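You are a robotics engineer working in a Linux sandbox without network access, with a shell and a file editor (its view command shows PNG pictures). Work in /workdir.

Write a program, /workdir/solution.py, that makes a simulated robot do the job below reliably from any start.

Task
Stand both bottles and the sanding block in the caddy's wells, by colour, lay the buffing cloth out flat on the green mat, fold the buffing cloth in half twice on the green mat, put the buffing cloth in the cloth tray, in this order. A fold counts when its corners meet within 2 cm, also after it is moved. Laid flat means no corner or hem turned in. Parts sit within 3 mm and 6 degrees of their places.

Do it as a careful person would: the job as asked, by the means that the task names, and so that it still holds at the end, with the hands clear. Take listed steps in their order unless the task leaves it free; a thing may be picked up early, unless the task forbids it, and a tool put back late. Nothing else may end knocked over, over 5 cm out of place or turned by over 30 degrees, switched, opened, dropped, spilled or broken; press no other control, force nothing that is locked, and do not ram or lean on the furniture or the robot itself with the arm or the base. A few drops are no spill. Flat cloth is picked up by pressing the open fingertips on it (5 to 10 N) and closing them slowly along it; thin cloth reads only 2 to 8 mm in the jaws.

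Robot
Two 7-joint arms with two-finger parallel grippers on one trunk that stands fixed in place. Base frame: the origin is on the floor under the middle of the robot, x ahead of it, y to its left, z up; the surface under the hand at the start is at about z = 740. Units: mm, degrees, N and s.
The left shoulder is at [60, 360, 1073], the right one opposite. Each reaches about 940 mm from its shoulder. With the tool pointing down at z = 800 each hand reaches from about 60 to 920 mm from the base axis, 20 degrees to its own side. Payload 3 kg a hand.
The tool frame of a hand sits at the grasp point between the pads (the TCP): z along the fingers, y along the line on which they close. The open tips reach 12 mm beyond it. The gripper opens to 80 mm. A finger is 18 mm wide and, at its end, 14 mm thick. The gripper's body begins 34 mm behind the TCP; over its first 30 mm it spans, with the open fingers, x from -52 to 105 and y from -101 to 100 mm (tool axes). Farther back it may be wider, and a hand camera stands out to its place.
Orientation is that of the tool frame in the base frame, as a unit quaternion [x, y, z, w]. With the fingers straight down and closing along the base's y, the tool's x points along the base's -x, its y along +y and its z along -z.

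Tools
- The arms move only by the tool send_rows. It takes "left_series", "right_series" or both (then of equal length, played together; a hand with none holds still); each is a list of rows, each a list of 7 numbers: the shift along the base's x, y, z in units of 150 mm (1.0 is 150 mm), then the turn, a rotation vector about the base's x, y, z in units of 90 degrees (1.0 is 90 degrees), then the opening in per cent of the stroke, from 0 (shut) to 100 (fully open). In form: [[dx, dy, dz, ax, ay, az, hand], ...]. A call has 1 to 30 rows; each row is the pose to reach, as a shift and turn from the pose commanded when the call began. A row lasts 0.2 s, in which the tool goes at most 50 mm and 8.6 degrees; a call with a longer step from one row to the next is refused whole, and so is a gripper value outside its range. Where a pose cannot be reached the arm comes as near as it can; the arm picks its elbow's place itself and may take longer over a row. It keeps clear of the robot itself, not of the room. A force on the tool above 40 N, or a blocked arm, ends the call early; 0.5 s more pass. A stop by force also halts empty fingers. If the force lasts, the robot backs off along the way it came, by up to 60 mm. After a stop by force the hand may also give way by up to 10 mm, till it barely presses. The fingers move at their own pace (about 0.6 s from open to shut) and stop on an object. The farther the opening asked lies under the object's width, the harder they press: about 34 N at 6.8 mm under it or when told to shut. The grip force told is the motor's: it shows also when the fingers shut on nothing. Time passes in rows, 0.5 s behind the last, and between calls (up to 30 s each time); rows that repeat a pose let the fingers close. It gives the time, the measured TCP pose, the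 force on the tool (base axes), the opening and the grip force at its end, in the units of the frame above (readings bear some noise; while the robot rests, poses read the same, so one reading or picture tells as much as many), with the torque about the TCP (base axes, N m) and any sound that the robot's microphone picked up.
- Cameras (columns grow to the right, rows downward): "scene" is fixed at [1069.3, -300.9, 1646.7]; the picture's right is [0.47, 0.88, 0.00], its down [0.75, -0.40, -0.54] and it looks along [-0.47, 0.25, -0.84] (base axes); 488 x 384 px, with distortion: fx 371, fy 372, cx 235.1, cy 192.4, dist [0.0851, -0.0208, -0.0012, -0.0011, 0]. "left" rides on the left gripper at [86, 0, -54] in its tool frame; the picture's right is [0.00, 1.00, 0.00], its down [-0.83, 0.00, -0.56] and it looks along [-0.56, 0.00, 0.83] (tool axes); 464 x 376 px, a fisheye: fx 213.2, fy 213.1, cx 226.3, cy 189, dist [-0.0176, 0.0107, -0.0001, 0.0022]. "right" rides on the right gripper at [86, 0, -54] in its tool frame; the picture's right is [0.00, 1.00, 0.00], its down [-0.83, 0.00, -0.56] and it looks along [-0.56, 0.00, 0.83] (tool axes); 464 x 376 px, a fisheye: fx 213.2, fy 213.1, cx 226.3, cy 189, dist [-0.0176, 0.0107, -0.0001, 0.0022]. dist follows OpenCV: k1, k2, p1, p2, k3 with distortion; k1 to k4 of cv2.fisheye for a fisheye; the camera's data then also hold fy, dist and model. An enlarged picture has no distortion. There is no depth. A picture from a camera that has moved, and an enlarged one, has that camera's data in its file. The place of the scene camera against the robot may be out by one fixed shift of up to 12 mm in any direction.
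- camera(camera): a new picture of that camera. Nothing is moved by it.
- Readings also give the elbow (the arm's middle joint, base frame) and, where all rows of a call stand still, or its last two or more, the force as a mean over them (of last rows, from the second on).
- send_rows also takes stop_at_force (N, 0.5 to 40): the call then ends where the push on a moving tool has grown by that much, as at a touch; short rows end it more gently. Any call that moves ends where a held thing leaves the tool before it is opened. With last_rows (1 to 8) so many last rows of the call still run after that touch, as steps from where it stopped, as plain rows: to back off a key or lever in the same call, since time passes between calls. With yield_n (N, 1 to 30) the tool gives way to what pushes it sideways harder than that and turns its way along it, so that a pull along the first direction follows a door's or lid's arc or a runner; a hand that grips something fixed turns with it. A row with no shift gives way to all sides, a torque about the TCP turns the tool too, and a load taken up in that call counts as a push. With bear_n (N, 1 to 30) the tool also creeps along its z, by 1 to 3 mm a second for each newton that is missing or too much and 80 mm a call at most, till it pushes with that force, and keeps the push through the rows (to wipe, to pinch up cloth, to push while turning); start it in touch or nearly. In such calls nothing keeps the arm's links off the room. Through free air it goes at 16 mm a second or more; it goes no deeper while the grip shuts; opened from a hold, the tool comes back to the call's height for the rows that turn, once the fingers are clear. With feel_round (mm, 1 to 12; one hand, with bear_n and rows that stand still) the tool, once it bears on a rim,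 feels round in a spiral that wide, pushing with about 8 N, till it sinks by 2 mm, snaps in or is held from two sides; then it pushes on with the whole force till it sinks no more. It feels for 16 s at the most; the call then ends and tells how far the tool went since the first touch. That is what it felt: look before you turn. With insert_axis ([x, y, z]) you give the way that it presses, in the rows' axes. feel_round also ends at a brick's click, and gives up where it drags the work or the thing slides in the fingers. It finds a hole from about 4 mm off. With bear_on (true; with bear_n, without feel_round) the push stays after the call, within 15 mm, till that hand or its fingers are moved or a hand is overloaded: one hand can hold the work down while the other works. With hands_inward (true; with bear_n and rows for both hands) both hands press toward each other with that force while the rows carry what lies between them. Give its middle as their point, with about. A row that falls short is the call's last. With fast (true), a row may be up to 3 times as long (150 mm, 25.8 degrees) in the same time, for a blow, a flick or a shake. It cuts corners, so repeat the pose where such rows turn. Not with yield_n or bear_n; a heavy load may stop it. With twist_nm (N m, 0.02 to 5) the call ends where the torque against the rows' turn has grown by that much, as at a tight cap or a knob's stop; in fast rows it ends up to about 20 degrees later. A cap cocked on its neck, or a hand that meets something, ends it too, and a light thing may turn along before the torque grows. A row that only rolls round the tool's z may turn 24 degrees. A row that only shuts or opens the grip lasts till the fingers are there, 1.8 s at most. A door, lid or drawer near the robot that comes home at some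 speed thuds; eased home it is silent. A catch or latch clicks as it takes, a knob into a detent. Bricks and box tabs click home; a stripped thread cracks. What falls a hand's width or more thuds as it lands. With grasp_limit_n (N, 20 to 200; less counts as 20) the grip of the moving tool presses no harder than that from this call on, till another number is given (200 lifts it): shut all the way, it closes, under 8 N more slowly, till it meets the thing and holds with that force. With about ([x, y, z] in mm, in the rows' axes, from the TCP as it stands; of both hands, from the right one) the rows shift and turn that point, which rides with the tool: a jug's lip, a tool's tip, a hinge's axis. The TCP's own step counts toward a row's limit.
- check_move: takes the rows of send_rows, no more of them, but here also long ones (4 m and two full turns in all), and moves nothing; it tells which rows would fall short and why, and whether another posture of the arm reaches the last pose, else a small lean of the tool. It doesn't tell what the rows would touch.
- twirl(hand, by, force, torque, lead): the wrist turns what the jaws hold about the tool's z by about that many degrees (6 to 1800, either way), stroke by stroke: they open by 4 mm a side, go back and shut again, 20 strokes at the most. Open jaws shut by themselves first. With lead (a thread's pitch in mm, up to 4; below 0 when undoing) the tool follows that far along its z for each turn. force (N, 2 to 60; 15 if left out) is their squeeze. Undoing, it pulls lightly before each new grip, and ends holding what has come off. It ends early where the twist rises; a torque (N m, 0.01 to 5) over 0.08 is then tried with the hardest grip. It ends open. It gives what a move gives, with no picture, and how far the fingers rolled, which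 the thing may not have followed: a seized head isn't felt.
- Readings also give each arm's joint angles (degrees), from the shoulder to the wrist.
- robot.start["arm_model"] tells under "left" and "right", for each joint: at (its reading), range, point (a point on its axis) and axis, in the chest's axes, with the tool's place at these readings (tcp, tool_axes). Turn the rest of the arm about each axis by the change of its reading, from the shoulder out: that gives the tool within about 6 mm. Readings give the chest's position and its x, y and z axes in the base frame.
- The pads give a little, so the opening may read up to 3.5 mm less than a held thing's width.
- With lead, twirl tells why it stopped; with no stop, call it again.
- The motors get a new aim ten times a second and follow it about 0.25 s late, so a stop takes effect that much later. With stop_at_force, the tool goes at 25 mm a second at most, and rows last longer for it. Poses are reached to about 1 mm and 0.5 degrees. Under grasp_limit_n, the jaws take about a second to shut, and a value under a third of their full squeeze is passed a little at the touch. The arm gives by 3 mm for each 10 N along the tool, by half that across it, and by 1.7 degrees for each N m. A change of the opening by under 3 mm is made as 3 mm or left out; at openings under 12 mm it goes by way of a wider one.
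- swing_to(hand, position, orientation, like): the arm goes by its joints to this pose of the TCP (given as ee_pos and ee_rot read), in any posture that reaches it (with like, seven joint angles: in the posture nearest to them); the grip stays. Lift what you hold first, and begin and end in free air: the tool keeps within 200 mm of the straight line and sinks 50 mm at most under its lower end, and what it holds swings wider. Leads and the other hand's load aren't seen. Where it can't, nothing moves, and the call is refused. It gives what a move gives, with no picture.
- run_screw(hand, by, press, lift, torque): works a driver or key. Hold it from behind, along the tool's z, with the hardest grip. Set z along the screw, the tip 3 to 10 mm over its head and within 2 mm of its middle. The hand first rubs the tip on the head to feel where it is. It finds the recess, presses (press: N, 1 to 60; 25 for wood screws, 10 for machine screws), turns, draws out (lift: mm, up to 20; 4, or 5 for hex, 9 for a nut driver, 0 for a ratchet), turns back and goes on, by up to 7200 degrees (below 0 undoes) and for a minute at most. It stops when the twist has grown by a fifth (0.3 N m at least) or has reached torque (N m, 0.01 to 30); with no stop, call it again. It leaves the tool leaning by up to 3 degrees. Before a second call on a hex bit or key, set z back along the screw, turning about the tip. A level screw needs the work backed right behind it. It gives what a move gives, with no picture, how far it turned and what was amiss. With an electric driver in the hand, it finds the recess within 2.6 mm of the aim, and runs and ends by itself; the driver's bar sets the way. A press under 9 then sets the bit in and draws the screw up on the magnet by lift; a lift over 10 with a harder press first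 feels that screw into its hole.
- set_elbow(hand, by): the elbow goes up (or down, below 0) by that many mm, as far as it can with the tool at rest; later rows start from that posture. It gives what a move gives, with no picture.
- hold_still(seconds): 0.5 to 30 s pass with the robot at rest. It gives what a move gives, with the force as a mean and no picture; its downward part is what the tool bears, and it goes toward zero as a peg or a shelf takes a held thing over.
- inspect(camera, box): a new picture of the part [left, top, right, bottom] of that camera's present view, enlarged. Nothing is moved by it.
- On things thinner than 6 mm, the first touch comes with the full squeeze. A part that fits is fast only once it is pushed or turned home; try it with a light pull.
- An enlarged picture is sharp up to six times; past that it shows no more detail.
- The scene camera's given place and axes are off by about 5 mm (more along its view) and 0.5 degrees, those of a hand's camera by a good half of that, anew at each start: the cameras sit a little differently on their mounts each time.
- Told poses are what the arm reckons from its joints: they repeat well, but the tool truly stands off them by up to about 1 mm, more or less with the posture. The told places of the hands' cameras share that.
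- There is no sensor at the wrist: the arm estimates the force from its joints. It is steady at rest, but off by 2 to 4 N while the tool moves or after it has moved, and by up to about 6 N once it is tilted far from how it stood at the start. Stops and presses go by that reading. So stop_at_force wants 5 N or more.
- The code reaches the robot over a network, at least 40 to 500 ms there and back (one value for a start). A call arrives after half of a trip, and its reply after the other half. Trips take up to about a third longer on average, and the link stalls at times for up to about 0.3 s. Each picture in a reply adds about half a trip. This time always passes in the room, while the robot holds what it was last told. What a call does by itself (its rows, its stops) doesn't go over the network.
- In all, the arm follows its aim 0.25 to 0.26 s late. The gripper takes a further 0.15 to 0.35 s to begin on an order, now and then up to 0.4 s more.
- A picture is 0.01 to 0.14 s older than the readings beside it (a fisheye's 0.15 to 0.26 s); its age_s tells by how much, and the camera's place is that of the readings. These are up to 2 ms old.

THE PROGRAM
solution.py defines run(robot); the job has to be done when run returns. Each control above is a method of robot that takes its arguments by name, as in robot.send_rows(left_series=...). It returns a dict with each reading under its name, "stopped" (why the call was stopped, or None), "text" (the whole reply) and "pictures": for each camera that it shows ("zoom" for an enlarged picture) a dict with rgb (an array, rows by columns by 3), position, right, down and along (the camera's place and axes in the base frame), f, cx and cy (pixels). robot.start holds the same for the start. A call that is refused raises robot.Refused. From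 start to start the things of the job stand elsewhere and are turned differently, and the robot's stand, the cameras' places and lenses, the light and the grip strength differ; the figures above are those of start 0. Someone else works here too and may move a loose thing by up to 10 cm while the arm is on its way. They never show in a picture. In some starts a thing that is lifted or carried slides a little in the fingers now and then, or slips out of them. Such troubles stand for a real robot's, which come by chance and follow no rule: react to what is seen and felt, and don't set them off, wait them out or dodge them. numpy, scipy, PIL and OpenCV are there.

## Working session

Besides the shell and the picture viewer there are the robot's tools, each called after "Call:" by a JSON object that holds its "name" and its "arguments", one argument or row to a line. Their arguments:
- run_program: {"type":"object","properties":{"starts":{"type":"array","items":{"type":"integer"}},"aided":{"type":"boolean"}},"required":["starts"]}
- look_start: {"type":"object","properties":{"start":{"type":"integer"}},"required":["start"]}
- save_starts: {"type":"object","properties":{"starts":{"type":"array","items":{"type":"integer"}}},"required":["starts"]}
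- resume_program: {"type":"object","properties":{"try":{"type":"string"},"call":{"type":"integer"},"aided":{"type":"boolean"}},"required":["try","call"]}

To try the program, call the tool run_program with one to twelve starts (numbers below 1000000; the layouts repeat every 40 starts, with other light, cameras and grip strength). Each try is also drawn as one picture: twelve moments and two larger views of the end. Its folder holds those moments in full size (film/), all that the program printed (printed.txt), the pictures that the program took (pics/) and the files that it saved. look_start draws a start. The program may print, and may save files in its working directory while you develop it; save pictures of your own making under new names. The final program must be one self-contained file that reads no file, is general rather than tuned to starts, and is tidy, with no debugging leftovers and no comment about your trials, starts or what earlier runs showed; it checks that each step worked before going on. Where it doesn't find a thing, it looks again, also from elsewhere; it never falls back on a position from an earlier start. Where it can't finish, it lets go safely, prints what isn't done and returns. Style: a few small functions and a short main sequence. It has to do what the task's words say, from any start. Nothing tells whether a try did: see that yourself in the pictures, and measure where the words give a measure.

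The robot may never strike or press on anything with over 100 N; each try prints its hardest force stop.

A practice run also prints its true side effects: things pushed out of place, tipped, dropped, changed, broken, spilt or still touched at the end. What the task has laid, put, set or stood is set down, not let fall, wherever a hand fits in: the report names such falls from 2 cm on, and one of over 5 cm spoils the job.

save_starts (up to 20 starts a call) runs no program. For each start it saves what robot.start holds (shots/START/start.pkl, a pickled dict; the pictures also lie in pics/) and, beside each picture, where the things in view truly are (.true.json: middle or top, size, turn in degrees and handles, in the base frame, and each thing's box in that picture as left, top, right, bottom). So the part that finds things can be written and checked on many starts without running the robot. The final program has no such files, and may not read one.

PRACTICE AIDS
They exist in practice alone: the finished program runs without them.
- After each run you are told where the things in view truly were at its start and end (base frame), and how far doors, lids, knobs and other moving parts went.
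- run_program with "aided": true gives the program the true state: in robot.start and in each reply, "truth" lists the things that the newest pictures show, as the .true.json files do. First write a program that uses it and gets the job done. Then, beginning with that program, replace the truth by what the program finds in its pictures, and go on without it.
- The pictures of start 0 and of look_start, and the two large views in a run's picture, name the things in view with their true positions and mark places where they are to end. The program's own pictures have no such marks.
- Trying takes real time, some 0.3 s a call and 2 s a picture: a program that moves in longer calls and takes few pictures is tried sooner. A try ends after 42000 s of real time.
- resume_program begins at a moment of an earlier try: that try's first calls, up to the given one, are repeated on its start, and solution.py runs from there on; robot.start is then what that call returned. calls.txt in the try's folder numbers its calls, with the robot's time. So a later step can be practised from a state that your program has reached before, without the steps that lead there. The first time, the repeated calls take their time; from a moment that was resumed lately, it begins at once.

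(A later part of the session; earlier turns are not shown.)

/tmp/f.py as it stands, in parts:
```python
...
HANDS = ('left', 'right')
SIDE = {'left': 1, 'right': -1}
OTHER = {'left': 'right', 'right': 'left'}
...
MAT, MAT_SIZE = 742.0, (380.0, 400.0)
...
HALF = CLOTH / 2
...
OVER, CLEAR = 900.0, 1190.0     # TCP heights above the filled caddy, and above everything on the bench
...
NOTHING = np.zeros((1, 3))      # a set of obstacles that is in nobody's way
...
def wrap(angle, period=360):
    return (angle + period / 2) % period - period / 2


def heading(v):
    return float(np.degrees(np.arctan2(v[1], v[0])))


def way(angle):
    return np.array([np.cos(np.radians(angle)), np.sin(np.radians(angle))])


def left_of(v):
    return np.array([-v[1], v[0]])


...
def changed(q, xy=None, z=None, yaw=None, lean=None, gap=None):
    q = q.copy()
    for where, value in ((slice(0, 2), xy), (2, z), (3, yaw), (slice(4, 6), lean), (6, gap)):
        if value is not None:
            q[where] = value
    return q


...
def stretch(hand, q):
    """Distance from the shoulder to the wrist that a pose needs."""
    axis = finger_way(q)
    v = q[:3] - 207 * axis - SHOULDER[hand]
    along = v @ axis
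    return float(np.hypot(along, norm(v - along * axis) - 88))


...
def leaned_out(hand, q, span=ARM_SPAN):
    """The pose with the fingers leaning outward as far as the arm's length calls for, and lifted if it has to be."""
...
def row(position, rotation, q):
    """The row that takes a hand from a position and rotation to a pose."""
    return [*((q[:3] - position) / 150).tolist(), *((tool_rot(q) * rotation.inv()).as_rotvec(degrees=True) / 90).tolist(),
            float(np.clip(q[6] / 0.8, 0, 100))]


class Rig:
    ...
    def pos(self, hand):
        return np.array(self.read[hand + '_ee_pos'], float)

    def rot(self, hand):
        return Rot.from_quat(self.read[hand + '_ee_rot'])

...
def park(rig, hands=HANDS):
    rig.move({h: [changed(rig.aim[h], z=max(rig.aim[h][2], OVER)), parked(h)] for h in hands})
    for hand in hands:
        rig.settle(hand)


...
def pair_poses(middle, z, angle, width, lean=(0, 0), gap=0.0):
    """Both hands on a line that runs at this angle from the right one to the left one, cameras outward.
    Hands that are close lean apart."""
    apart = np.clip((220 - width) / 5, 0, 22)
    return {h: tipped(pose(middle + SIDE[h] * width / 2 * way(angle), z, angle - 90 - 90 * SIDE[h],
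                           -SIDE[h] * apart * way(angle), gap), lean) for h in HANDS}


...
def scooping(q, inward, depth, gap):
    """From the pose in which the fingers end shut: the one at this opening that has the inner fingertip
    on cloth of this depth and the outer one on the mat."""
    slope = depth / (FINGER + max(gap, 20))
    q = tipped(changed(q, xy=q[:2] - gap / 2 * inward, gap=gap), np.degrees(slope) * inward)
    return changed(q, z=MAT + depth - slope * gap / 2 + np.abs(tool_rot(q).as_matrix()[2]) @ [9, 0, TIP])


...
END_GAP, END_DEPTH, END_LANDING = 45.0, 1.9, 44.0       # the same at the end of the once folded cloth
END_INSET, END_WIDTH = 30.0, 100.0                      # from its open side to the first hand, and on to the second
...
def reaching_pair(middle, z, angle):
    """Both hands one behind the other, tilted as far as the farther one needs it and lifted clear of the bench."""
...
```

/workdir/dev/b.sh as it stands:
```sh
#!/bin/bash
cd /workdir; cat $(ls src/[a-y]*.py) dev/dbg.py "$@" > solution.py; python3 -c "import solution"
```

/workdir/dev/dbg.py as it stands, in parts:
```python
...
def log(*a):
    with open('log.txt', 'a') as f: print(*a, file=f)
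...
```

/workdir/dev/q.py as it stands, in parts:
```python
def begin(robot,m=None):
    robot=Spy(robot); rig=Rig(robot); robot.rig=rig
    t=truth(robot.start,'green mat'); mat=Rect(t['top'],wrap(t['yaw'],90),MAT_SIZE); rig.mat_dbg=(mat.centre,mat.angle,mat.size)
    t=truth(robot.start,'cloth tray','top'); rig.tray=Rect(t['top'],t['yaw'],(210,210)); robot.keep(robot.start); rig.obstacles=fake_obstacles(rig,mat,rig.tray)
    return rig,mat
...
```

```bash
cd /workdir && python3 dev/final.py /tmp/f.py; time python3 dev/y2.py; for s in 86 88 89 96; do echo == $s; grep -E 'NO ROOM|FAILED|fold2|dropped' runs/186_start$s/log.txt | cut -c1-100 | head -14; done
```

```text
undefined set()
unused ['_', '__init__', 'c2', 'signal']
   calibrate {'place'}
   spread_cloth {'c2'}
   lay_end_over {'cost'}
1943 lines; over 130: 19
0 mat[609 -15] 0 side1 place[-154    8] turn6 c91 near r stretch549 lean[22, 22] clr scoop23 land56 f1 57 cross84
1 mat[676  40] 0 side-1 place[-139   -8] turn12 c200 near l stretch610 lean[22, 22] clr scoop13 land16 f1 48 cross78
2 mat[634  75] 2 side1 place[-139   -8] turn12 c71 near r stretch583 lean[22, 22] clr scoop13 land56 f1 55 cross76
3 mat[650 -18] 3 side1 place[-154    8] turn6 c126 near r stretch579 lean[22, 22] clr scoop23 land44 f1 57 cross81
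4 mat[695 -17] -4 side-1 place[-167  -24] turn6 c133 near l stretch592 lean[22, 22] clr scoop12 land44 f1 47 cross80
5 mat[686  50] -4 side1 place[-125  -24] turn18 c163 near r stretch607 lean[22, 22] clr scoop13 land28 f1 40 cross76
6 mat[ 748 -235] -14 side-1 place[-181    8] turn-0 c324 near l stretch713 lean[29, 15] clr scoop9 land35 f1 22 cross76
7 mat[705  66] 6 side1 place[-139    8] turn12 c118 near r stretch613 lean[22, 22] clr scoop19 land36 f1 57 cross72
8 mat[728 127] 10 side-1 place[-181    8] turn-0 c173 near r stretch702 lean[15, 29] clr scoop9 land35 f1 22 cross80
9 mat[695 104] 8 side-1 place[-181    8] turn-0 c110 near r stretch701 lean[22, 22] clr scoop21 land35 f1 22 cross82
10 mat[627  96] -3 side1 place[-125  -24] turn18 c63 near r stretch597 lean[22, 22] clr scoop14 land56 f1 40 cross75
11 mat[698 151] -2 side1 place[-110  -24] turn24 c88 near r stretch672 lean[22, 22] clr scoop23 land44 f1 39 cross68
12 mat[680   2] 2 side-1 place[-125    8] turn18 c183 near l stretch604 lean[22, 22] clr scoop13 land16 f1 46 cross74
13 mat[638  34] -2 side1 place[-139   -8] turn12 c85 near r stretch568 lean[22, 22] clr scoop23 land56 f1 55 cross80
14 mat[709 166] -9 side1 place[-123  -40] turn24 c127 near r stretch695 lean[22, 22] clr scoop23 land42 f1 28 cross75
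15 mat[724  32] 8 side1 place[-139    8] turn12 c195 near r stretch612 lean[22, 22] clr scoop13 land9 f1 57 cross70
16 mat[739 107] 11 side-1 place[-181   24] turn-0 c366 near r stretch712 lean[15, 29] clr scoop9 land20 f1 6 cross79
17 mat[ 688 -132] -5 side-1 place[-125    8] turn18 c62 near l stretch643 lean[22, 22] clr scoop13 land48 f1 46 cross67
18 mat[653  34] 7 side1 place[-154    8] turn6 c91 near r stretch557 lean[22, 22] clr scoop13 land56 f1 57 cross77
19 mat[613  19] -1 side1 place[-154    8] turn6 c79 near r stretch555 lean[22, 22] clr scoop21 land56 f1 57 cross85
== 86
RESULT fold2 left 270 2.5 3.0 25 @ 333
RESULT FAILED the corners of the folded cloth do not meet real 1084
RESULT FAILED the first fold was not made real 2174
RESULT dropped end 2.2
RESULT FAILED the corners of the first fold do not meet real 2657
RESULT fold2 left 260 2.5 3.2 25 @ 1120
RESULT FAILED the corners of the folded cloth do not meet real 3585
  NO ROOM left [633.0, -45.0, 764.0, -104.0, -0.0, -2.0, 0.0]
RESULT FAILED the first fold was not made real 5870
RESULT FAILED the second fold was not made real 7196
== 88
  NO ROOM left [564.0, 248.0, 764.0, -84.0, 0.0, -2.0, 0.0]
RESULT FAILED the first fold was not made real 934
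RESULT FAILED the second fold was not made real 2099
RESULT fold2 right 152 2.9 2.7 30 @ 853
RESULT FAILED the corners of the folded cloth do not meet real 3288
  NO ROOM left [561.0, 243.0, 764.0, -81.0, 0.0, -2.0, 0.0]
RESULT FAILED the first fold was not made real 4730
RESULT fold2 right 220 2.7 2.3 15 @ 1621
RESULT FAILED the corners of the folded cloth do not meet real 6301
== 89
== 96
RESULT FAILED the second fold was not made real 1257
RESULT FAILED the cloth does not lie flat real 6790
real	0m28.536s
user	0m54.292s
sys	0m0.091s
grep: runs/186_start89/log.txt: No such file or directory
```

```bash
cd /workdir && grep -E '^ *[0-9.]* *580 ' runs/191*/log.txt | cut -c1-420; head -c 600 runs/191*/log.txt; cat dev/dbg.py | head -50
```

```text
580 -330 70 left hand would fall short: row 1, 2, 3 (row 1: the arm is stretched; short by 19.0 mm and 1.0 degrees; another posture of the arm reaches the last pose)
580 -330 78 left hand would fall short: row 1, 2, 3 (row 1: the arm is stretched; short by 21.0 mm and 1.0 degrees; another posture of the arm reaches the last pose)
580 -330 86 left hand would fall short: row 1, 2, 3 (row 1: the arm is stretched; short by 24.0 mm and 1.0 degrees; another posture of the arm reaches the last pose)
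580 -330 94 left hand would fall short: row 1, 2, 3 (row 1: the arm would meet the other arm; short by 212.0 mm and 6.0 degrees; another posture of the arm reaches the last pose)
580 -330 102 left hand would fall short: row 1, 2, 3 (row 1: the arm would meet the other arm; short by 221.0 mm and 7.0 degrees; another posture of the arm reaches the last pose)
580 -180 70 every row is in reach
580 -180 78 every row is in reach
580 -180 86 every row is in reach
580 -180 94 left hand would fall short: row 1 (row 1: the arm would meet the other arm; short by 172.0 mm and 5.0 degrees; another posture of the arm reaches the last pose)
580 -180 102 left hand would fall short: row 1 (row 1: the arm would meet the other arm; short by 187.0 mm and 7.0 degrees; another posture of the arm reaches the last pose)
580 -30 70 right hand would fall short: row 6, 7 (row 6: the arm is stretched; short by 37.0 mm and 0.0 degrees; no clear posture reaches the last pose from here)
580 -30 78 right hand would fall short: row 3, 6, 7 (row 3: the arm is stretched; short by 4.0 mm and 0.0 degrees; no clear posture reaches the last pose from here)
580 -30 86 right hand would fall short: row 3, 4, 6, 7 (row 3: the arm is stretched; short by 23.0 mm and 2.0 degrees; no clear posture reaches the last pose from here)
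580 -30 94 left hand would fall short: row 1 (row 1: the arm would meet the other arm; short by 140.0 mm and 5.0 degrees; another posture of the arm reaches the last pose)
580 -30 102 left hand would fall short: row 1 (row 1: the arm would meet the other arm; short by 152.0 mm and 7.0 degrees; another posture of the arm reaches the last pose)
settle left [-43.6, -36.2, 26.3, 131.5, 15.3, 82.0, -24.0] -> [-9.7, -31.8, 0.6, 132.3, 0.2, 79.4, -9.2] 2.8 None
settle right [32.6, -38.3, -31.3, 131.2, -18.8, 83.2, 9.4] -> [-9.7, -32.0, 0.6, 132.4, 0.2, 79.2, -9.4] 3.0 None
580 -330 70 left hand would fall short: row 1, 2, 3 (row 1: the arm is stretched; short by 19.0 mm and 1.0 degrees; another posture of the arm reaches the last pose)
580 -330 78 left hand would fall short: row 1, 2, 3 (row 1: the arm is stretched; short by 21.0 mm and 1.0 degrees; another posture of the arm reaches the last pose)
580 -330 86 left hand would fall short: 

import pickle, time
_n = [0]
_T0 = time.time()
def log(*a):
    with open('log.txt', 'a') as f: print(*a, file=f)
def truth(r, name, key=None):
    for t in r.get('truth', []):
        if t['name'] == name and (key is None or key in t): return t
def dbg(rig, name, view=None):
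    _n[0] += 1; n = f'd{_n[0]:02d}_{name}'
    if view is None:
        c = np.mean([rig.pos(h) for h in HANDS if rig.aim[h][6] < 1] or [np.array([650, 0, 800])], 0)
        r = rig.robot.inspect(camera='scene', box=_box(rig, put(box_body(340, 340, 742, c[2] + 30), [c[0], c[1], 0, 0])))
        cv2.imwrite(n + '.png', r['pictures']['zoom']['rgb'][:, :, ::-1]); t = truth(r, 'buffing cloth')
    else:
        t = rig.__dict__.get('truth_cloth')
        pickle.dump((view.plan.cam, t, view.plan.origin + view.plan.x.shape[0] * view.plan.grain / 2, rig.__dict__.get('mat_dbg')), open(n + '.pkl', 'wb'))
    log(n, 't', rig.read['t'], 'call', rig.robot.calls, [rig.opening(h) for h in HANDS], t and np.array(t['own_corners']).astype(int).tolist(), t and t['lies_open'])
def _box(rig, pts):
    uv = project(rig.robot.start['pictures']['scene'], pts)
    return [int(v) for v in (*np.clip(uv.min(0), 0, [450, 350]), *np.clip(uv.max(0), 30, [488, 384]))]
class Spy:
    """counts calls, logs stops, keeps the truth"""
    def __init__(s, robot):
        s._r = robot; s.start = robot.start; s.Refused = robot.Refused; s.calls = 0; s.rig = None; s.T = {}; s.keep(robot.start)
        if 'scene' not in s.start.get('pictures', {}) or 'left' not in s.start['pictures'] or 'right' not in s.start['pictures']:
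            s.start = dict(s.start); s.start['pictures'] = {}
            for c in ('scene', 'left', 'right'):
                r = robot.camera(camera=c); s.start['pictures'][c] = r['pictures'][c]; s.calls += 1
                s.start['truth'] = s.start.get('truth', []) + r.get('truth', [])
            if 'left_ee_pos' not in s.start:
                r = robot.hold_still(seconds=0.5); s.calls += 1
                s.start.update({k: v for k, v in r.items() if k not in ('pictures', 'truth')})
    def keep(s, r):
        for t in r.get('truth', []): s.T[t['name'] + ('_top' if 'top' in t else '')] = t
    def __getattr__(s, name):
        f = getattr(s._r, name)
        def g(**kw):
            r = f(**kw); s.calls += 1
            if r.get('stopped'): log('  STOP call', s.calls, r["stopped"][:230])
            if name == 'send_rows':
                extra = [l for l in r['text'].split('\n') if not l.startswith(('t:', 'left_', 'right_', 'chest', 'left joints', 'right joints', 'stop'))]
                if extra: log('  call', s.calls, ' | '.join(extra)[:260])
            if s.rig is not None and truth(r, 'buffing cloth'): s.rig.truth_cloth = truth(r, 'buffing cloth')
            s.last = r; s.keep(r)
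            return r
        return g
def dbg_pic(rig, name):
```

```bash
cd /workdir && cat > /tmp/a.py <<'E'
exec(open('/tmp/f.py').read())
import re
L=[l for l in open('runs/'+[d for d in __import__('os').listdir('runs') if d.startswith('191')][0]+'/log.txt') if l[0].isdigit()]
for l in L:
    ax,ay,cross=map(int,l.split()[:3])
    a=np.array([ax,ay],float); inward=way(cross); across=-left_of(inward); start=a+80*across; angle=90+wrap(heading(-across)-90)
    spots=pair_poses(start+40*inward,MAT+17,angle,END_WIDTH); sc={h:scooping(q,inward,END_DEPTH,END_GAP) for h,q in spots.items()}
    path=[reaching_pair(start+r*inward,MAT+z,angle) for r,z in ((105,88),(HALF,108),(200,96),(252,48))]
    st=[{h:changed(q,z=OVER) for h,q in sc.items()},sc,spots]+path
    if ax<700 and cross<100: print(ax,ay,cross,'L',[round(stretch('left',s['left'])) for s in st[:4]],'R',[round(stretch('right',s['right'])) for s in st],[(h[0],r,w[8:20],s) for h,r,w,s in re.findall(r'(left|right) hand would fall short: row ([\d, ]+) \(row \d: ([^;]*); short by ([\d.]+)',l)])
E
python3 /tmp/a.py; grep -n -B14 'FAILED the second' runs/186_start96/log.txt | cut -c1-220 | head -30;  grep -n -B22 'FAILED the second' runs/186_start88/log.txt | cut -c1-220 | head -30
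```

```text
580 -330 70 L [734, 749, 734, 691] R [639, 644, 653, 671, 689, 701, 701] [('l', '1, 2, 3', 'is stretched', '19.0')]
580 -330 78 L [736, 750, 732, 681] R [645, 650, 656, 668, 683, 696, 703] [('l', '1, 2, 3', 'is stretched', '21.0')]
580 -330 86 L [739, 752, 731, 673] R [649, 653, 656, 662, 673, 689, 697] [('l', '1, 2, 3', 'is stretched', '24.0')]
580 -330 94 L [743, 755, 732, 668] R [649, 653, 654, 654, 660, 672, 689] [('l', '1, 2, 3', 'would meet t', '212.0')]
640 -330 70 L [771, 785, 772, 701] R [699, 703, 712, 669, 701, 702, 713] [('l', '1, 2, 3, 4', 'is stretched', '65.0')]
640 -330 78 L [773, 786, 769, 700] R [705, 709, 715, 684, 699, 700, 697] [('l', '1, 2, 3, 4', 'is stretched', '67.0')]
640 -330 86 L [775, 788, 768, 702] R [708, 712, 716, 699, 702, 696, 699] [('l', '1, 2, 3, 4', 'is stretched', '70.0')]
640 -330 94 L [778, 791, 768, 700] R [709, 712, 713, 697, 703, 699, 701] [('l', '1, 2, 3, 4', 'would meet t', '216.0')]
580 -180 70 L [619, 637, 625, 588] R [647, 652, 667, 696, 703, 698, 715] []
580 -180 78 L [620, 637, 622, 577] R [659, 664, 676, 700, 702, 702, 701] []
580 -180 86 L [622, 638, 620, 567] R [668, 673, 682, 700, 698, 697, 700] []
580 -180 94 L [625, 640, 619, 559] R [675, 679, 685, 697, 697, 697, 699] [('l', '1', 'would meet t', '172.0')]
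640 -180 70 L [661, 679, 668, 605] R [706, 711, 725, 699, 703, 728, 768] [('r', '3, 6, 7', 'is stretched', '7.0')]
640 -180 78 L [662, 679, 665, 594] R [718, 722, 734, 698, 702, 717, 753] [('r', '2, 3, 7', 'would meet t', '8.0')]
640 -180 86 L [664, 680, 663, 587] R [727, 731, 739, 701, 700, 702, 734] [('l', '1', 'would meet t', '12.0')]
640 -180 94 L [667, 681, 661, 583] R [732, 736, 742, 702, 702, 697, 712] [('l', '1, 4, 5, 6, 7', 'would meet t', '176.0')]
580 -30 70 L [519, 541, 534, 479] R [684, 690, 709, 702, 708, 750, 796] [('r', '6, 7', 'is stretched', '37.0')]
580 -30 78 L [519, 541, 530, 464] R [701, 707, 723, 701, 705, 745, 787] [('r', '3, 6, 7', 'is stretched', '4.0')]
580 -30 86 L [520, 541, 527, 452] R [716, 721, 735, 701, 700, 736, 775] [('r', '3, 4, 6, 7', 'is stretched', '23.0')]
580 -30 94 L [522, 542, 524, 443] R [727, 732, 743, 700, 698, 724, 759] [('l', '1', 'would meet t', '140.0')]
640 -30 70 L [568, 589, 583, 527] R [741, 746, 765, 727, 759, 800, 844] [('r', '1, 2, 3, 4, 5, 6, 7', 'is stretched', '23.0')]
640 -30 78 L [568, 588, 578, 512] R [757, 762, 778, 727, 755, 793, 834] [('r', '1, 2, 3, 4, 5, 6, 7', 'is stretched', '42.0')]
640 -30 86 L [569, 588, 575, 498] R [771, 775, 789, 724, 749, 783, 820] [('r', '1, 2, 3, 4, 5, 6, 7', 'is stretched', '58.0')]
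640 -30 94 L [570, 588, 572, 487] R [782, 786, 796, 720, 741, 770, 803] [('l', '1, 2, 3, 4, 5', 'would meet t', '138.0')]
195-RESULT stripA 11,10,10 @ 340
196-  STOP call 343 stopped in row 10 (right hand): the force on the tool changed by as much as was asked; the commanded pose now lies on the row's line, as far along as the tool got
197-  nudge [4. 5.] 3.3 1.8 3.4
198-RESULT stripA 11,10,9 @ 349
199-  STOP call 352 stopped in row 9 (right hand): the force on the tool changed by as much as was asked; the commanded pose now lies on the row's line, as far along as the tool got
200-  nudge [6. 6.] 3.3 0.1 2.6
201-RESULT stripA 10,8,9 @ 358
202-  STOP call 361 stopped in row 10 (right hand): the force on the tool changed by as much as was asked; the commanded pose now lies on the row's line, as far along as the tool got
203-  nudge [4. 7.] 3.6 0.9 2.0
204-RESULT stripA 11,9,10 @ 367
205-d39_s t 872.4 call 370 [78.5, 79.5] [[547, 247, 743], [548, 252, 748], [591, -31, 754], [602, -40, 744]] 0.49
206-  quad [[594, -42], [737, -19], [686, 279], [545, 255]] [145. 302.] 6.6 9.0
207-RESULT shape [145. 302.] 7 9 call 370
208-  call 373 left hand out of reach, approached as far as the arm can: row 3 (row 3: the arm is stretched; short by 8.0 mm and 1.0 degrees)
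209:RESULT FAILED the second fold was not made real 1257
272-d38_s t 1366.3 call 513 [78.3, 77.9] [[573, -23, 751], [536, 248, 745], [537, 250, 744], [610, -35, 751]] 0.47
273-  quad [[591, -36], [721, -9], [679, 285], [540, 254]] [137. 296.] 12.1 16.5
274-RESULT shape [137. 296.] 12 16 call 513
275-RESULT stripB -2,1,1 @ 517
276-RESULT stripA 19,34,0 et35 eb7 @ 522
277-  STOP call 525 stopped in row 9 (right hand): the force on the tool changed by as much as was asked; the commanded pose now lies on the row's line, as far along as the tool got
278-  nudge [-4.  4.] 3.2 0.6 2.7
279-RESULT stripA 37,34,22 n68 et35 @ 531
280-  STOP call 534 stopped in row 10 (right hand): the force on the tool changed by as much as was asked; the commanded pose now lies on the row's line, as far along as the tool got
281-  nudge [ 7. -2.] 3.7 2.6 3.6
282-RESULT stripA 32,36,2 n78 et36 @ 540
283-d43_s t 1424.9 call 543 [78.3, 80.0] [[569, -10, 752], [536, 248, 744], [537, 250, 744], [610, -35, 750]] 0.46
284-  quad [[601, -33], [724, -10], [678, 284], [535, 254]] [136. 296.] 6.9 26.5
285-RESULT shape [136. 296.] 7 26 call 543
286-  STOP call 547 stopped in row 7 (left hand): the force on the tool changed by as much as was asked; the commanded pose now lies on the row's line, as far along as the tool got
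287-  pressed [(-0.2, 11.5, -0.23), (-0.0, 9.2, 0.04)]
288-  level left 1.11
289-  level left 0.53
290-  level left 0.49
291-  level left -0.22
292-  level right 0.07
293-  shut [0.0] call 560
294:RESULT FAILED the second fold was not made real 2099
```

```bash
cd /workdir && for d in runs/18[0-6]_start*; do [ -f $d/log.txt ] && grep '^  corners' $d/log.txt | awk 'NR%2==1' | sed -e 's/.*\] \[/[/' | tr -d '\n' | sed "s/^/ ${d#*start}:/"; done | tr -s ' ' | tr -d '.'; echo
cat > dev/n3.py <<'E'
import re
def run(robot):
    rig,mat=begin(robot); park(rig); rig.obstacles=NOTHING
    for near,a,hd in (('right',(600,-40),11),('right',(590,-20),6),('left',(560,-320),-14),('left',(570,-150),-8)):
        a=np.array(a,float); across=way(hd); inward=left_of(across); angle=90+wrap(heading(-SIDE[near]*across)-90); far=OTHER[near]
        for nl,fl,w in ((29,15,100),(29,10,100),(29,5,100),(29,0,100),(29,10,87),(29,5,87),(29,0,87),(22,10,87)):
            spots=pair_poses(a+(130-w/2)*across+40*inward,MAT+17,angle,w); spots={near:changed(spots[near],lean=nl*across),far:changed(spots[far],lean=-fl*across)}
            sc={h:scooping(q,inward,END_DEPTH,END_GAP) for h,q in spots.items()}
            st=[{h:leaned_out(h,changed(q,z=OVER)) for h,q in sc.items()},sc,spots]
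            r=rig.robot.check_move(**{h+'_series':[row(rig.pos(h),rig.rot(h),s[h]) for s in st] for h in HANDS})
            print(near[0],a,hd,nl,fl,w,[round(stretch(h,sc[h])) for h in HANDS],[(h[0],r,w[8:20],s) for h,r,w,s in re.findall(r'(left|right) hand would fall short: row ([\d, ]+) \(row \d: ([^;]*); short by ([\d.]+)',r['text'])])
E
dev/b.sh dev/q.py dev/n3.py
```

```text
 82:[ 6 -0] 83:[-18 -2][-4 14] 85:[ 15 -18][ 6 -3][-13 24][5 5][ 9 30] 86:[-2 -4][-9 -9][-3 -8][-4 25][ -6 -30] 87:[-8 -2] 88:[-4 13][ 22 -13][ -1 -14][-4 8][10 0] 92:[-14 5][ -6 -20][13 13][-1 21][ 1 32] 94:[-8 1] 95:[-5 17][-14 -8][-6 2][ -1 -10][-11 -8][ 5 30] 96:[15 7] 97:[-17 6][ 8 14]
```

Call:
{"name": "run_program", "arguments": {
  "starts": [16],
  "aided": true
}}

```text
start 16: the program ran to its end; ended at 25 s after 35 calls; force stops 0; side effects: none; picture: runs/192_start16/film.png
truly, at the start (base frame, mm): polish bottle middle [577.0, 442.0, 790.0], turned 43.0 degrees; sealant bottle middle [776.0, 553.0, 786.0], turned -138.0 degrees; sanding block middle [706.0, 540.0, 763.0], turned -161.0 degrees; buffing cloth middle [726.0, 51.0, 761.0], its own corners [[687.0, 90.0, 743.0], [637.0, 21.0, 757.0], [748.0, 90.0, 748.0], [761.0, 142.0, 745.0]], 20% lying open; green mat top [739.0, 107.0, 742.0], turned -79.0 degrees; cloth tray top [715.0, -262.0, 744.0], turned -65.0 degrees; blue test lead middle [530.0, 719.0, 742.0]; red test lead middle [549.0, 621.0, 742.0]
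truly, at the end (base frame, mm): polish bottle middle [577.0, 442.0, 790.0], turned 43.0 degrees; sealant bottle middle [776.0, 553.0, 786.0], turned -138.0 degrees; sanding block middle [706.0, 540.0, 763.0], turned -161.0 degrees; buffing cloth middle [726.0, 51.0, 761.0], its own corners [[687.0, 90.0, 743.0], [637.0, 21.0, 757.0], [748.0, 90.0, 748.0], [761.0, 142.0, 745.0]], 20% lying open; green mat top [739.0, 107.0, 742.0], turned -79.0 degrees; cloth tray top [715.0, -262.0, 744.0], turned -65.0 degrees
r [600. -40.] 11 29 15 100 [721, 518] []
r [600. -40.] 11 29 10 100 [707, 518] []
r [600. -40.] 11 29 5 100 [693, 518] []
r [600. -40.] 11 29 0 100 [680, 518] []
r [600. -40.] 11 29 10 87 [707, 529] []
r [600. -40.] 11 29 5 87 [693, 529] []
r [600. -40.] 11 29 0 87 [680, 529] [('l', '1, 2', 'would meet t', '19.0'), ('r', '1, 3', 'would meet t', '19.0')]
r [600. -40.] 11 22 10 87 [707, 540] []
r [590. -20.] 6 29 15 100 [714, 523] []
r [590. -20.] 6 29 10 100 [698, 523] []
r [590. -20.] 6 29 5 100 [683, 523] []
r [590. -20.] 6 29 0 100 [669, 523] [('l', '1', 'would meet t', '10.0'), ('r', '1', 'would meet t', '10.0')]
r [590. -20.] 6 29 10 87 [698, 533] []
r [590. -20.] 6 29 5 87 [683, 533] []
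r [590. -20.] 6 29 0 87 [669, 533] [('l', '1, 2, 3', 'at its end (', '18.0'), ('r', '1', 'would meet t', '10.0')]
r [590. -20.] 6 22 10 87 [698, 544] [('l', '1', 'would meet t', '19.0'), ('r', '1', 'would meet t', '18.0')]
l [ 560. -320.] -14 29 15 100 [719, 603] []
l [ 560. -320.] -14 29 10 100 [719, 585] []
l [ 560. -320.] -14 29 5 100 [719, 568] []
l [ 560. -320.] -14 29 0 100 [719, 552] [('l', '1', 'would meet t', '26.0'), ('r', '2', 'would meet t', '62.0')]
l [ 560. -320.] -14 29 10 87 [728, 585] [('l', '2', 'is stretched', '34.0')]
l [ 560. -320.] -14 29 5 87 [728, 568] [('l', '2', 'is stretched', '34.0')]
l [ 560. -320.] -14 29 0 87 [728, 552] [('l', '1, 2', 'would meet t', '61.0'), ('r', '2', 'would meet t', '109.0')]
l [ 560. -320.] -14 22 10 87 [740, 585] [('l', '2, 3', 'is stretched', '60.0')]
l [ 570. -150.] -8 29 15 100 [599, 642] []
l [ 570. -150.] -8 29 10 100 [599, 625] []
l [ 570. -150.] -8 29 5 100 [599, 609] []
l [ 570. -150.] -8 29 0 100 [599, 594] []
l [ 570. -150.] -8 29 10 87 [609, 625] []
l [ 570. -150.] -8 29 5 87 [609, 609] [('l', '1', 'would meet t', '64.0')]
l [ 570. -150.] -8 29 0 87 [609, 594] [('l', '1', 'would meet t', '12.0'), ('r', '1', 'would meet t', '9.0')]
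l [ 570. -150.] -8 22 10 87 [620, 625] [('l', '1', 'would meet t', '66.0')]
```

```bash
cd /workdir && for s in 92 95 83 85; do echo == $s; grep -E 'RESULT (shut|up|fold2|square|FAILED|DONE)|smooth [lr]' runs/186_start$s/log.txt | grep -v 'smooth [lr]' | sed -e 's/RESULT //; s/ real.*//; s/the corners of the//; s/square/SQ/' | cut -c1-75 | awk '/^shut/{n=0} /^SQ/{n++; if(n>2) next} {print}' | tr '\n' ';' | sed 's/;shut/\nshut/g'; echo; done
```

```text
== 92
shut -0,-4,10 -282,-10,13 -286,-21,-2;up -0,-4,10 -152,-10,95 -179,-90,19;fold2 left 157 1.9 4.3 30 @ 294;SQ 0,-5,10 4,-21,11 -94,-46,4 =104/104~23 n82 et100 es10 @ 305;SQ -0,-4,11 5,-19,12 -96,-44,4 =106/106~22 n81 et105 es13 @ 315;FAILED a corner of the cloth is turned in
shut -3,-7,4 -270,1,18 -275,-8,8;up -3,-7,4 -138,-0,104 -137,-4,92;fold2 left 205 2.5 2.9 30 @ 567;SQ -0,-6,3 9,-6,13 -4,-10,13 =13/17~18 n79 eh13 @ 579;SQ -1,-3,2 10,-1,9 1,-3,10 =11/14~13 n93 eh10 @ 588;FAILED  folded cloth do not meet
shut -5,2,8 -257,-1,17 -282,-17,5;up -5,2,8 -126,0,101 -155,-22,86;fold2 left 205 3.1 3.4 30 @ 876;SQ -5,2,6 3,-9,4 -21,-30,29 =37/47~38 n74 et12 es22 @ 888;SQ -4,2,6 7,-12,4 -1,-17,24 =19/29~27 n87 es12 eh8 @ 898;FAILED a corner of the cloth is turned in
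shut 2,0,2 -275,-7,8 -282,-10,3;up 2,0,2 -138,11,94 -146,-6,94;fold2 left 182 3.0 2.2 30 @ 1411;SQ 4,-2,2 -7,5,15 -36,-14,27 =41/48~40 n80 et10 es16 @ 1423;SQ 5,-2,1 -4,12,5 -11,3,11 =17/19~19 n88 @ 1433;FAILED a corner of the cloth is turned in
shut -10,4,0 -284,7,9 -282,-17,2;up -9,3,1 -149,9,90 -151,-18,85;fold2 left 183 2.5 10.2 25 @ 1946;SQ -10,3,1 3,-5,5 -36,-16,15 =40/42~43 n78 et12 es10 eh9 @ 1958;SQ 2,1,3 30,-12,5 -4,-17,20 =34/37~35 n86 et7 @ 1967;FAILED a corner of the cloth is turned in;
== 95
shut -4,-2,3 -279,-11,19 -282,-21,9;up -4,-2,3 -142,-6,105 -151,-19,98;fold2 right 186 2.5 2.8 30 @ 301;SQ -3,-2,4 14,-17,0 -59,-20,18 =72/74~48 n79 et28 es9 eh8 @ 310;SQ -3,-2,4 15,-17,0 4,-10,12 =23/24~22 n91 es10 @ 320;FAILED  folded cloth do not meet
shut -3,-5,1 -274,-6,17 -284,-16,8;up -3,-5,1 -141,-5,102 -151,-16,97;fold2 right 178 2.5 2.5 30 @ 564;SQ -1,-5,1 4,-14,15 -72,-19,9 =76/76~8 n61 et72 es20 @ 575;FAILED a corner of the cloth is turned in
shut -4,-4,8 -248,19,4 -255,6,-8;up -4,-5,8 -109,16,85 -121,5,78;fold2 right 188 2.5 3.5 30 @ 1059;SQ -0,-3,4 -13,12,14 -1,-5,25 =21/26~20 n76 et17 es17 eh21 eb16 @ 1070;SQ -1,-4,2 11,11,-2 17,12,15 =25/28~17 n88 es16 eh23 eb16 @ 1080;FAILED a corner of the cloth is turned in
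shut -2,-7,12 -269,-11,13 -279,-18,-4;up -2,-7,12 -137,-9,98 -147,-24,72;fold2 right 201 2.5 2.5 30 @ 1342;SQ -2,-7,12 -42,-18,20 -51,-46,21 =69/72~25 n83 et51 es45 eh13 @ 1354;SQ -2,2,15 -45,3,13 -46,-23,10 =51/52~37 n68 et38 es52 eh16 @ 1363;FAILED a corner of the cloth is turned in
shut -8,-11,19 -279,11,3 -282,-6,5;up -8,-11,19 -130,12,88 -152,-7,95;fold2 right 165 2.5 2.3 30 @ 1771;SQ -11,-11,19 -22,6,10 -33,-16,26 =37/45~87 n72 et73 es39 eh24 @ 1783;SQ -5,-6,16 -22,22,-7 -31,10,25 =33/41~35 n81 et11 es22 eh22 @ 1792;FAILED a corner of the cloth is turned in
shut -3,0,6 -278,0,23 -285,2,10;up -3,0,6 -121,1,109 -131,5,99;fold2 right 220 2.5 2.8 30 @ 2197;SQ -1,1,7 12,-3,2 -0,-8,14 =14/18~22 n86 es11 eh9 eb9 @ 2208;SQ -1,-0,6 14,-4,0 5,-6,9 =16/17~13 es8 eh9 @ 2218;FAILED  folded cloth do not meet;
== 83
shut 2,-4,1 -275,-9,12 -281,0,7;up 2,-4,1 -144,-9,100 -144,-1,94;fold2 right 104 2.6 3.7 30 @ 410;SQ 2,-4,1 2,-10,5 -36,-8,2 =38/38~30 n68 et17 es8 @ 420;SQ 3,-3,0 4,-6,3 -7,9,18 =18/23~23 n80 es10 @ 430;FAILED  folded cloth do not meet
shut 0,-1,10 -265,-3,17 -287,1,14;up 0,-1,10 -137,-2,100 -152,1,102;fold2 right 141 3.1 9.0 30 @ 1026;SQ 0,0,11 -21,2,9 -26,-1,31 =26/40~37 n85 es15 @ 1038;SQ 0,-1,8 -14,3,7 -21,6,17 =22/28~25 n88 @ 1048;DONE (8, 17);
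== 85
shut 1,-2,8 -286,-9,13 -284,-16,7;up 1,-2,8 -144,0,102 -149,-14,97;fold2 right 203 2.7 2.4 30 @ 382;SQ 1,-1,4 10,-19,10 -1,-21,15 =21/25~26 n81 @ 394;SQ 1,-1,4 12,-17,3 2,-14,3 =21/21~18 @ 404;FAILED  folded cloth do not meet
shut 2,-3,9 -282,-12,23 -280,-7,13;up 2,-3,9 -131,-10,110 -135,-5,98;fold2 right 189 2.7 3.7 30 @ 772;SQ 2,-3,9 13,-13,12 -6,-10,9 =20/22~20 @ 781;FAILED  folded cloth do not meet
shut 3,-4,0 -262,-9,16 -272,-6,5;up 3,-4,0 -128,-7,91 -146,3,82;fold2 right 175 2.4 10.9 30 @ 1001;SQ 3,-5,0 -14,-2,-4 -27,-2,8 =30/31~32 n89 es9 eh10 @ 1013;SQ 4,-4,0 -12,-3,-3 -26,1,3 =31/31~29 n89 eh9 @ 1025;FAILED  folded cloth do not meet
shut -12,24,-7 -284,4,15 -282,-12,7;up -12,24,-7 -150,5,102 -148,-10,92;fold2 right 172 2.7 3.7 30 @ 1530;SQ -14,25,-4 6,5,11 -4,-14,13 =40/44~28 n91 eh42 @ 1540;SQ -14,28,-2 10,9,6 2,-8,7 =39/40~21 eh46 @ 1550;FAILED  folded cloth do not meet
shut 0,-2,1 -262,1,14 -281,2,8;up 0,-2,1 -123,-5,98 -137,7,95;fold2 right 214 2.7 9.9 30 @ 2013;SQ 2,-4,0 -3,2,-1 -19,3,17 =22/28~25 n83 es16 eh10 eb7 @ 2025;SQ 1,-4,1 -1,5,-1 -15,9,13 =21/24~20 n88 es11 eh10 @ 2037;FAILED  folded cloth do not meet;
```

```bash
cd /workdir && cat > /tmp/a.py <<'E'
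import glob,re
for d in sorted(glob.glob('runs/1[6-8]*_start*')):
    try: L=open(d+'/log.txt').read().split('\n')
    except: continue
    L=[l[7:] for l in L if re.match('RESULT (up|fold2|square|FAILED|DONE)',l)]
    if 'FAILED' in ''.join(L): L=L[:[i for i,l in enumerate(L) if 'FAILED' in l][0]]
    sq=[l for l in L if l.startswith('square')]; f=[l for l in L if l.startswith('fold2')]; up=[l for l in L if l.startswith('up')]
    if sq and f and up and int(d[5:8])>=163:
        u=[list(map(int,x.split(','))) for x in up[-1].split()[1:4]]
        g=lambda l:' '.join(x for x in l.split()[3:] if x[0] not in 'e@' and not x.isdigit())
        print(d[5:].replace('_start','_'),f[-1].split()[3],f[-1].split()[5],'up',[a-b for a,b in zip(u[2],u[1])],'|',g(sq[0]),'|',g(sq[-1]) if len(sq)>1 else '',len(sq))
E
python3 /tmp/a.py | tr -d '[]' | sed 's/, /,/g'; grep -l 'tipped' dev/[g-m]*.py
```

```text
163_0 2.7 30 up -3,1,-1 | -11,16,15 =45/46 | given -3,3 seen 33,11,3(40) 33,12,5(89) -10,12,12(64) | -2,18,10 =38/38 | given -3,3 seen 33,10,1(40) 33,11,3(86) -3,18,10(90) 2
163_1 2.5 30 up -2,-1,-2 | 4,-8,6 =14/14 | given -2,-0 seen 14,-5,6(47) 13,-6,4(87) 3,-9,6(94) | -1,-3,7 =13/14 | given -2,-0 seen 14,-4,5(39) 13,-5,5(86) -2,-3,8(95) 2
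163_12 3.1 30 up -10,-14,3 | -16,5,23 =30/32 | given 2,4 seen 9,-2,3(85) 2,21,29(-4) -13,-5,13(82) | -1,12,19 =34/34 | given 2,4 seen 17,1,7(69) 12,26,29(-78) 0,7,16(59) 2
163_14 2.8 30 up -6,-13,3 | -6,-8,5 =24/24 | given 0,-2 seen 5,6,4(48) 4,5,4(90) -8,-9,6(72) | -8,1,3 =32/32 | given 0,-2 seen -0,2,3(52) -2,4,4(87) -9,-0,5(94) 3
163_15 2.8 30 up -22,-9,-6 | 11,-12,20 =36/38 | given 2,0 seen 2,1,3(66) 27,-12,4(79) 4,-6,16(76) | 0,-3,15 =30/31 | given 2,0 seen 2,1,3(58) 22,-8,3(83) -6,0,13(83) 2
163_16 2.7 5 up 0,2,-5 | -5,12,8 =18/19 | given -1,1 seen 8,7,7(41) 8,6,7(78) -5,11,9(95) | -1,9,6 =17/18 | given -2,1 seen 11,4,5(42) 12,4,6(78) -2,8,7(96) 2
163_17 2.6 30 up -4,-14,6 | -9,2,22 =22/27 | given -0,2 seen -2,18,5(36) -2,19,6(74) -14,2,21(73) |  1
163_2 2.6 30 up -2,-1,0 | 1,-6,13 =10/14 | given -2,2 seen 7,4,10(39) 9,1,9(91) -1,-7,13(94) |  1
163_4 2.6 30 up -76,-82,-107 | -143,-97,14 =176/176 | given 1,3 seen -8,16,6(85) -12,3,17(-31) -14,-10,16(25) | -135,-94,20 =170/171 | given 1,3 seen -7,18,4(84) -0,14,14(69) -8,4,11(61) 3
163_5 3.0 30 up -3,-12,22 | -9,-12,21 =38/40 | given -1,2 seen 14,11,22(54) 2,-4,15(64) -7,-16,13(87) | -4,10,22 =31/35 | given -1,2 seen 9,22,3(88) 12,24,13(74) -2,5,10(87) 3
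168_0 2.3 30 up -1,6,-3 | 8,-7,10 =25/25 | given 1,-3 seen 21,8,26(-21) 23,-7,9(83) 8,-5,16(93) | 10,-3,5 =21/21 | given 10,-8 seen 21,-7,8(37) 21,-7,8(71) 11,-1,11(96) 3
169_0 2.5 30 up -1,5,-1 | -8,-3,12 =17/19 | given 1,-3 seen 1,3,6(77) 10,2,20(40) -10,-3,14(92) | 0,-5,4 =15/15 | given 1,-3 seen 1,3,6(47) -0,2,4(80) -1,-3,9(94) 3
170_10 2.7 30 up -14,-19,-18 | -18,-17,31 =25/40 | given 2,0 seen 6,3,17(73) 3,5,22(54) -7,-10,27(-31) | 12,-4,20 =14/23 | given 4,3 seen 1,3,4(36) -2,3,4(78) -1,3,14(86) 3
170_11 2.6 30 up -9,2,-6 | -6,-21,20 =22/30 | given 0,1 seen 2,0,16(66) 10,-18,11(73) -16,-13,14(88) | -3,-22,15 =22/27 | given -1,-1 seen -1,0,2(79) 1,-2,12(80) -9,-15,11(83) 2
170_18 2.5 30 up -7,-7,1 | -13,2,7 =14/15 | given -4,0 seen -0,1,3(70) -10,7,4(93) -13,3,9(95) | -3,-1,8 =8/9 | given -4,-1 seen -1,-0,0(78) -1,4,5(93) -4,-0,9(96) 2
170_19 2.4 30 up -19,-35,-18 | -7,-15,20 =17/26 | given -0,0 seen 0,-2,11(53) -1,0,26(20) -16,-12,13(64) | 7,4,16 =14/21 | given -1,1 seen 6,1,7(14) 4,1,7(39) 4,5,15(88) 2
170_3 2.7 30 up -16,13,-11 | -10,4,7 =11/13 | given -3,2 seen 1,4,6(61) -0,5,6(89) -10,6,10(95) |  1
170_40 2.6 30 up -1,-4,-9 | -7,-6,6 =12/12 | given -1,1 seen 1,2,3(70) 9,2,18(53) -8,-7,8(93) |  1
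170_41 2.9 30 up -2,3,-3 | -17,-18,8 =25/26 | given -2,-1 seen 2,-2,6(96) -7,-13,7(87) -19,-18,8(91) | -7,2,5 =11/11 | given -2,-0 seen 0,-1,1(60) -0,-2,0(72) -7,2,6(95) 2
170_44 2.0 30 up -20,-26,-46 | -59,-29,6 =70/70 | given 0,0 seen 4,19,20(-3) -9,-4,8(72) -31,-28,13(70) | -49,8,8 =54/55 | given 4,13 seen -5,31,3(71) 5,14,4(95) -22,12,8(90) 5
170_7 2.8 30 up -8,0,-5 | -3,-7,9 =8/12 | given 0,1 seen 0,2,3(62) 6,-5,7(90) -4,-8,9(94) |  1
170_9 2.5 30 up -2,-15,-15 | -10,-22,21 =24/32 | given -0,1 seen 2,3,12(69) 5,-11,9(82) -11,-16,17(13) | -14,-1,15 =22/26 | given -1,-1 seen 6,-1,7(12) 9,-6,6(77) -10,3,12(19) 5
171_0 2.3 30 up 0,4,-5 | 1,-1,10 =14/16 | given -1,2 seen 4,4,10(40) 5,1,10(82) 1,1,15(93) | 2,2,10 =13/15 | given -1,2 seen 6,-0,9(-3) 5,-1,8(42) 1,4,15(94) 2
172_10 3.0 30 up -2,-7,-4 | 24,-18,9 =31/32 | given 0,3 seen 2,-4,1(51) 18,-8,9(-6) 23,-20,10(79) | 30,-19,1 =49/50 | given 29,-19 seen 1,2,4(50) 29,-19,3(66) 30,-18,4(93) 4
172_11 9.3 30 up 8,-7,-13 | -10,-7,4 =18/19 | given -1,0 seen -5,9,-2(57) -4,11,-0(94) -11,-7,4(96) | -6,11,3 =15/15 | given -4,10 seen -1,15,1(56) -2,16,1(95) -5,12,7(96) 2
172_13 2.9 30 up -6,2,-17 | -7,-1,6 =15/16 | given 0,0 seen 6,-6,1(76) 3,1,6(95) -8,-1,7(96) | 2,-3,4 =9/9 | given 1,-3 seen 7,-1,5(61) 4,1,6(96) 1,-3,6(96) 2
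172_15 3.2 30 up -5,-16,-6 | -10,-13,20 =23/31 | given 1,-0 seen 10,-2,2(95) 1,-8,6(76) -5,-18,21(38) | 1,-2,21 =11/23 | given 4,-2 seen 11,-1,3(95) 14,6,19(75) 8,-6,25(28) 2
172_17 3.2 30 up -13,-5,-7 | -20,2,8 =25/25 | given -2,-0 seen 6,-11,6(67) -10,0,-1(73) -23,2,7(89) | 1,-0,12 =19/21 | given 1,1 seen 0,3,2(40) -0,2,1(79) -0,0,12(92) 2
172_2 2.9 30 up -4,2,-9 | -9,-0,8 =20/20 | given 0,3 seen -4,11,3(52) -4,11,3(94) -11,-1,10(94) | -8,9,7 =19/19 | given -5,12 seen -3,14,4(51) -3,14,4(96) -9,9,10(95) 2
172_44 2.6 30 up -4,-25,2 | -14,-20,6 =30/30 | given 0,-0 seen 3,5,6(92) -3,1,6(96) -16,-21,7(93) | -3,8,6 =11/11 | given -3,1 seen 4,9,7(53) 2,12,6(96) -4,7,8(96) 2
172_8 1.4 30 up 5,-13,-6 | -20,-19,7 =40/40 | given -11,9 seen -1,-2,13(54) -3,16,11(73) -40,-7,14(72) | -20,-19,7 =40/40 | given -1,15 seen -5,17,7(52) -9,2,0(-10) -47,-11,0(60) 5
172_9 2.6 30 up -17,-12,-22 | -17,-6,24 =21/30 | given -1,2 seen 3,4,9(90) 10,6,24(58) -25,1,14(82) | 20,-3,20 =26/28 | given 6,-3 seen 27,-4,7(40) 26,-5,4(74) 12,3,14(87) 3
178_0 2.1 30 up -4,0,-8 | -3,-18,9 =18/21~21 n90 | -1,-7,9 =11/13~18 2
179_42 2.4 30 up -8,5,-5 | -16,-6,11 =17/20~23 n85 | -6,-3,8 =7/11~14 n91 3
179_43 3.0 30 up -19,-35,-9 | -38,-18,27 =43/51~39 n83 | 1,-8,25 =32/39~28 n81 5
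179_45 2.9 30 up 0,-1,-2 | -14,-13,20 =19/27~26 n85 | -6,-3,21 =9/22~19 n87 3
179_47 1.9 30 up -68,-85,-89 | -154,-83,29 =175/177~43 n66 | -137,-70,23 =171/173~33 n70 3
179_50 2.6 30 up -18,-11,-26 | -16,-8,26 =18/32~30 n81 | -5,1,16 =9/17~17 n90 3
179_51 2.7 30 up -2,1,3 | -6,-17,9 =18/20~21 n91 | -2,-3,9 =8/13~14 2
179_52 2.3 30 up -24,-109,-88 | -127,-102,17 =163/164~34 n84 | -108,-89,16 =157/157~20 n63 3
179_57 2.6 30 up 2,-10,-6 | -12,-11,9 =26/26~25 n93 | -1,7,9 =14/15~11 3
179_80 3.2 30 up 1,-8,1 | -8,-6,8 =17/18~18 n91 | 6,-4,3 =9/10~14 3
179_81 2.7 20 up -9,-16,-5 | 1,-18,21 =18/28~25 n86 | -1,-3,9 =20/20~20 3
186_82 3.0 30 up -5,10,1 | -11,-5,14 =19/23~21 n91 | 3,1,9 =16/18~10 2
186_83 2.6 30 up 0,8,-6 | -36,-8,2 =38/38~30 n68 | 2,5,8 =23/23~22 n93 4
186_85 2.7 30 up -5,-14,-5 | -1,-21,15 =21/25~26 n81 | -4,0,4 =22/22~21 3
186_86 2.5 25 up -3,2,-8 | -14,-6,20 =16/25~25 n77 | -2,14,7 =15/16~21 n92 2
186_87 2.8 30 up -7,0,-7 | -9,-3,9 =10/13~13 |  1
186_92 1.9 30 up -27,-80,-76 | -94,-46,4 =104/104~23 n82 | -98,-38,3 =106/106~19 n73 3
186_94 2.9 30 up 1,-14,-2 | -8,-18,10 =20/22~22 n84 | -3,-5,7 =6/9~11 2
186_95 2.5 30 up -9,-13,-7 | -59,-20,18 =72/74~48 n79 | -0,-5,11 =24/24~22 n93 3
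186_97 3.1 30 up -8,-7,-10 | -15,-11,13 =18/23~24 n87 | 0,-1,10 =8/11~14 2
dev/g2.py
dev/g6.py
dev/j4.py
```

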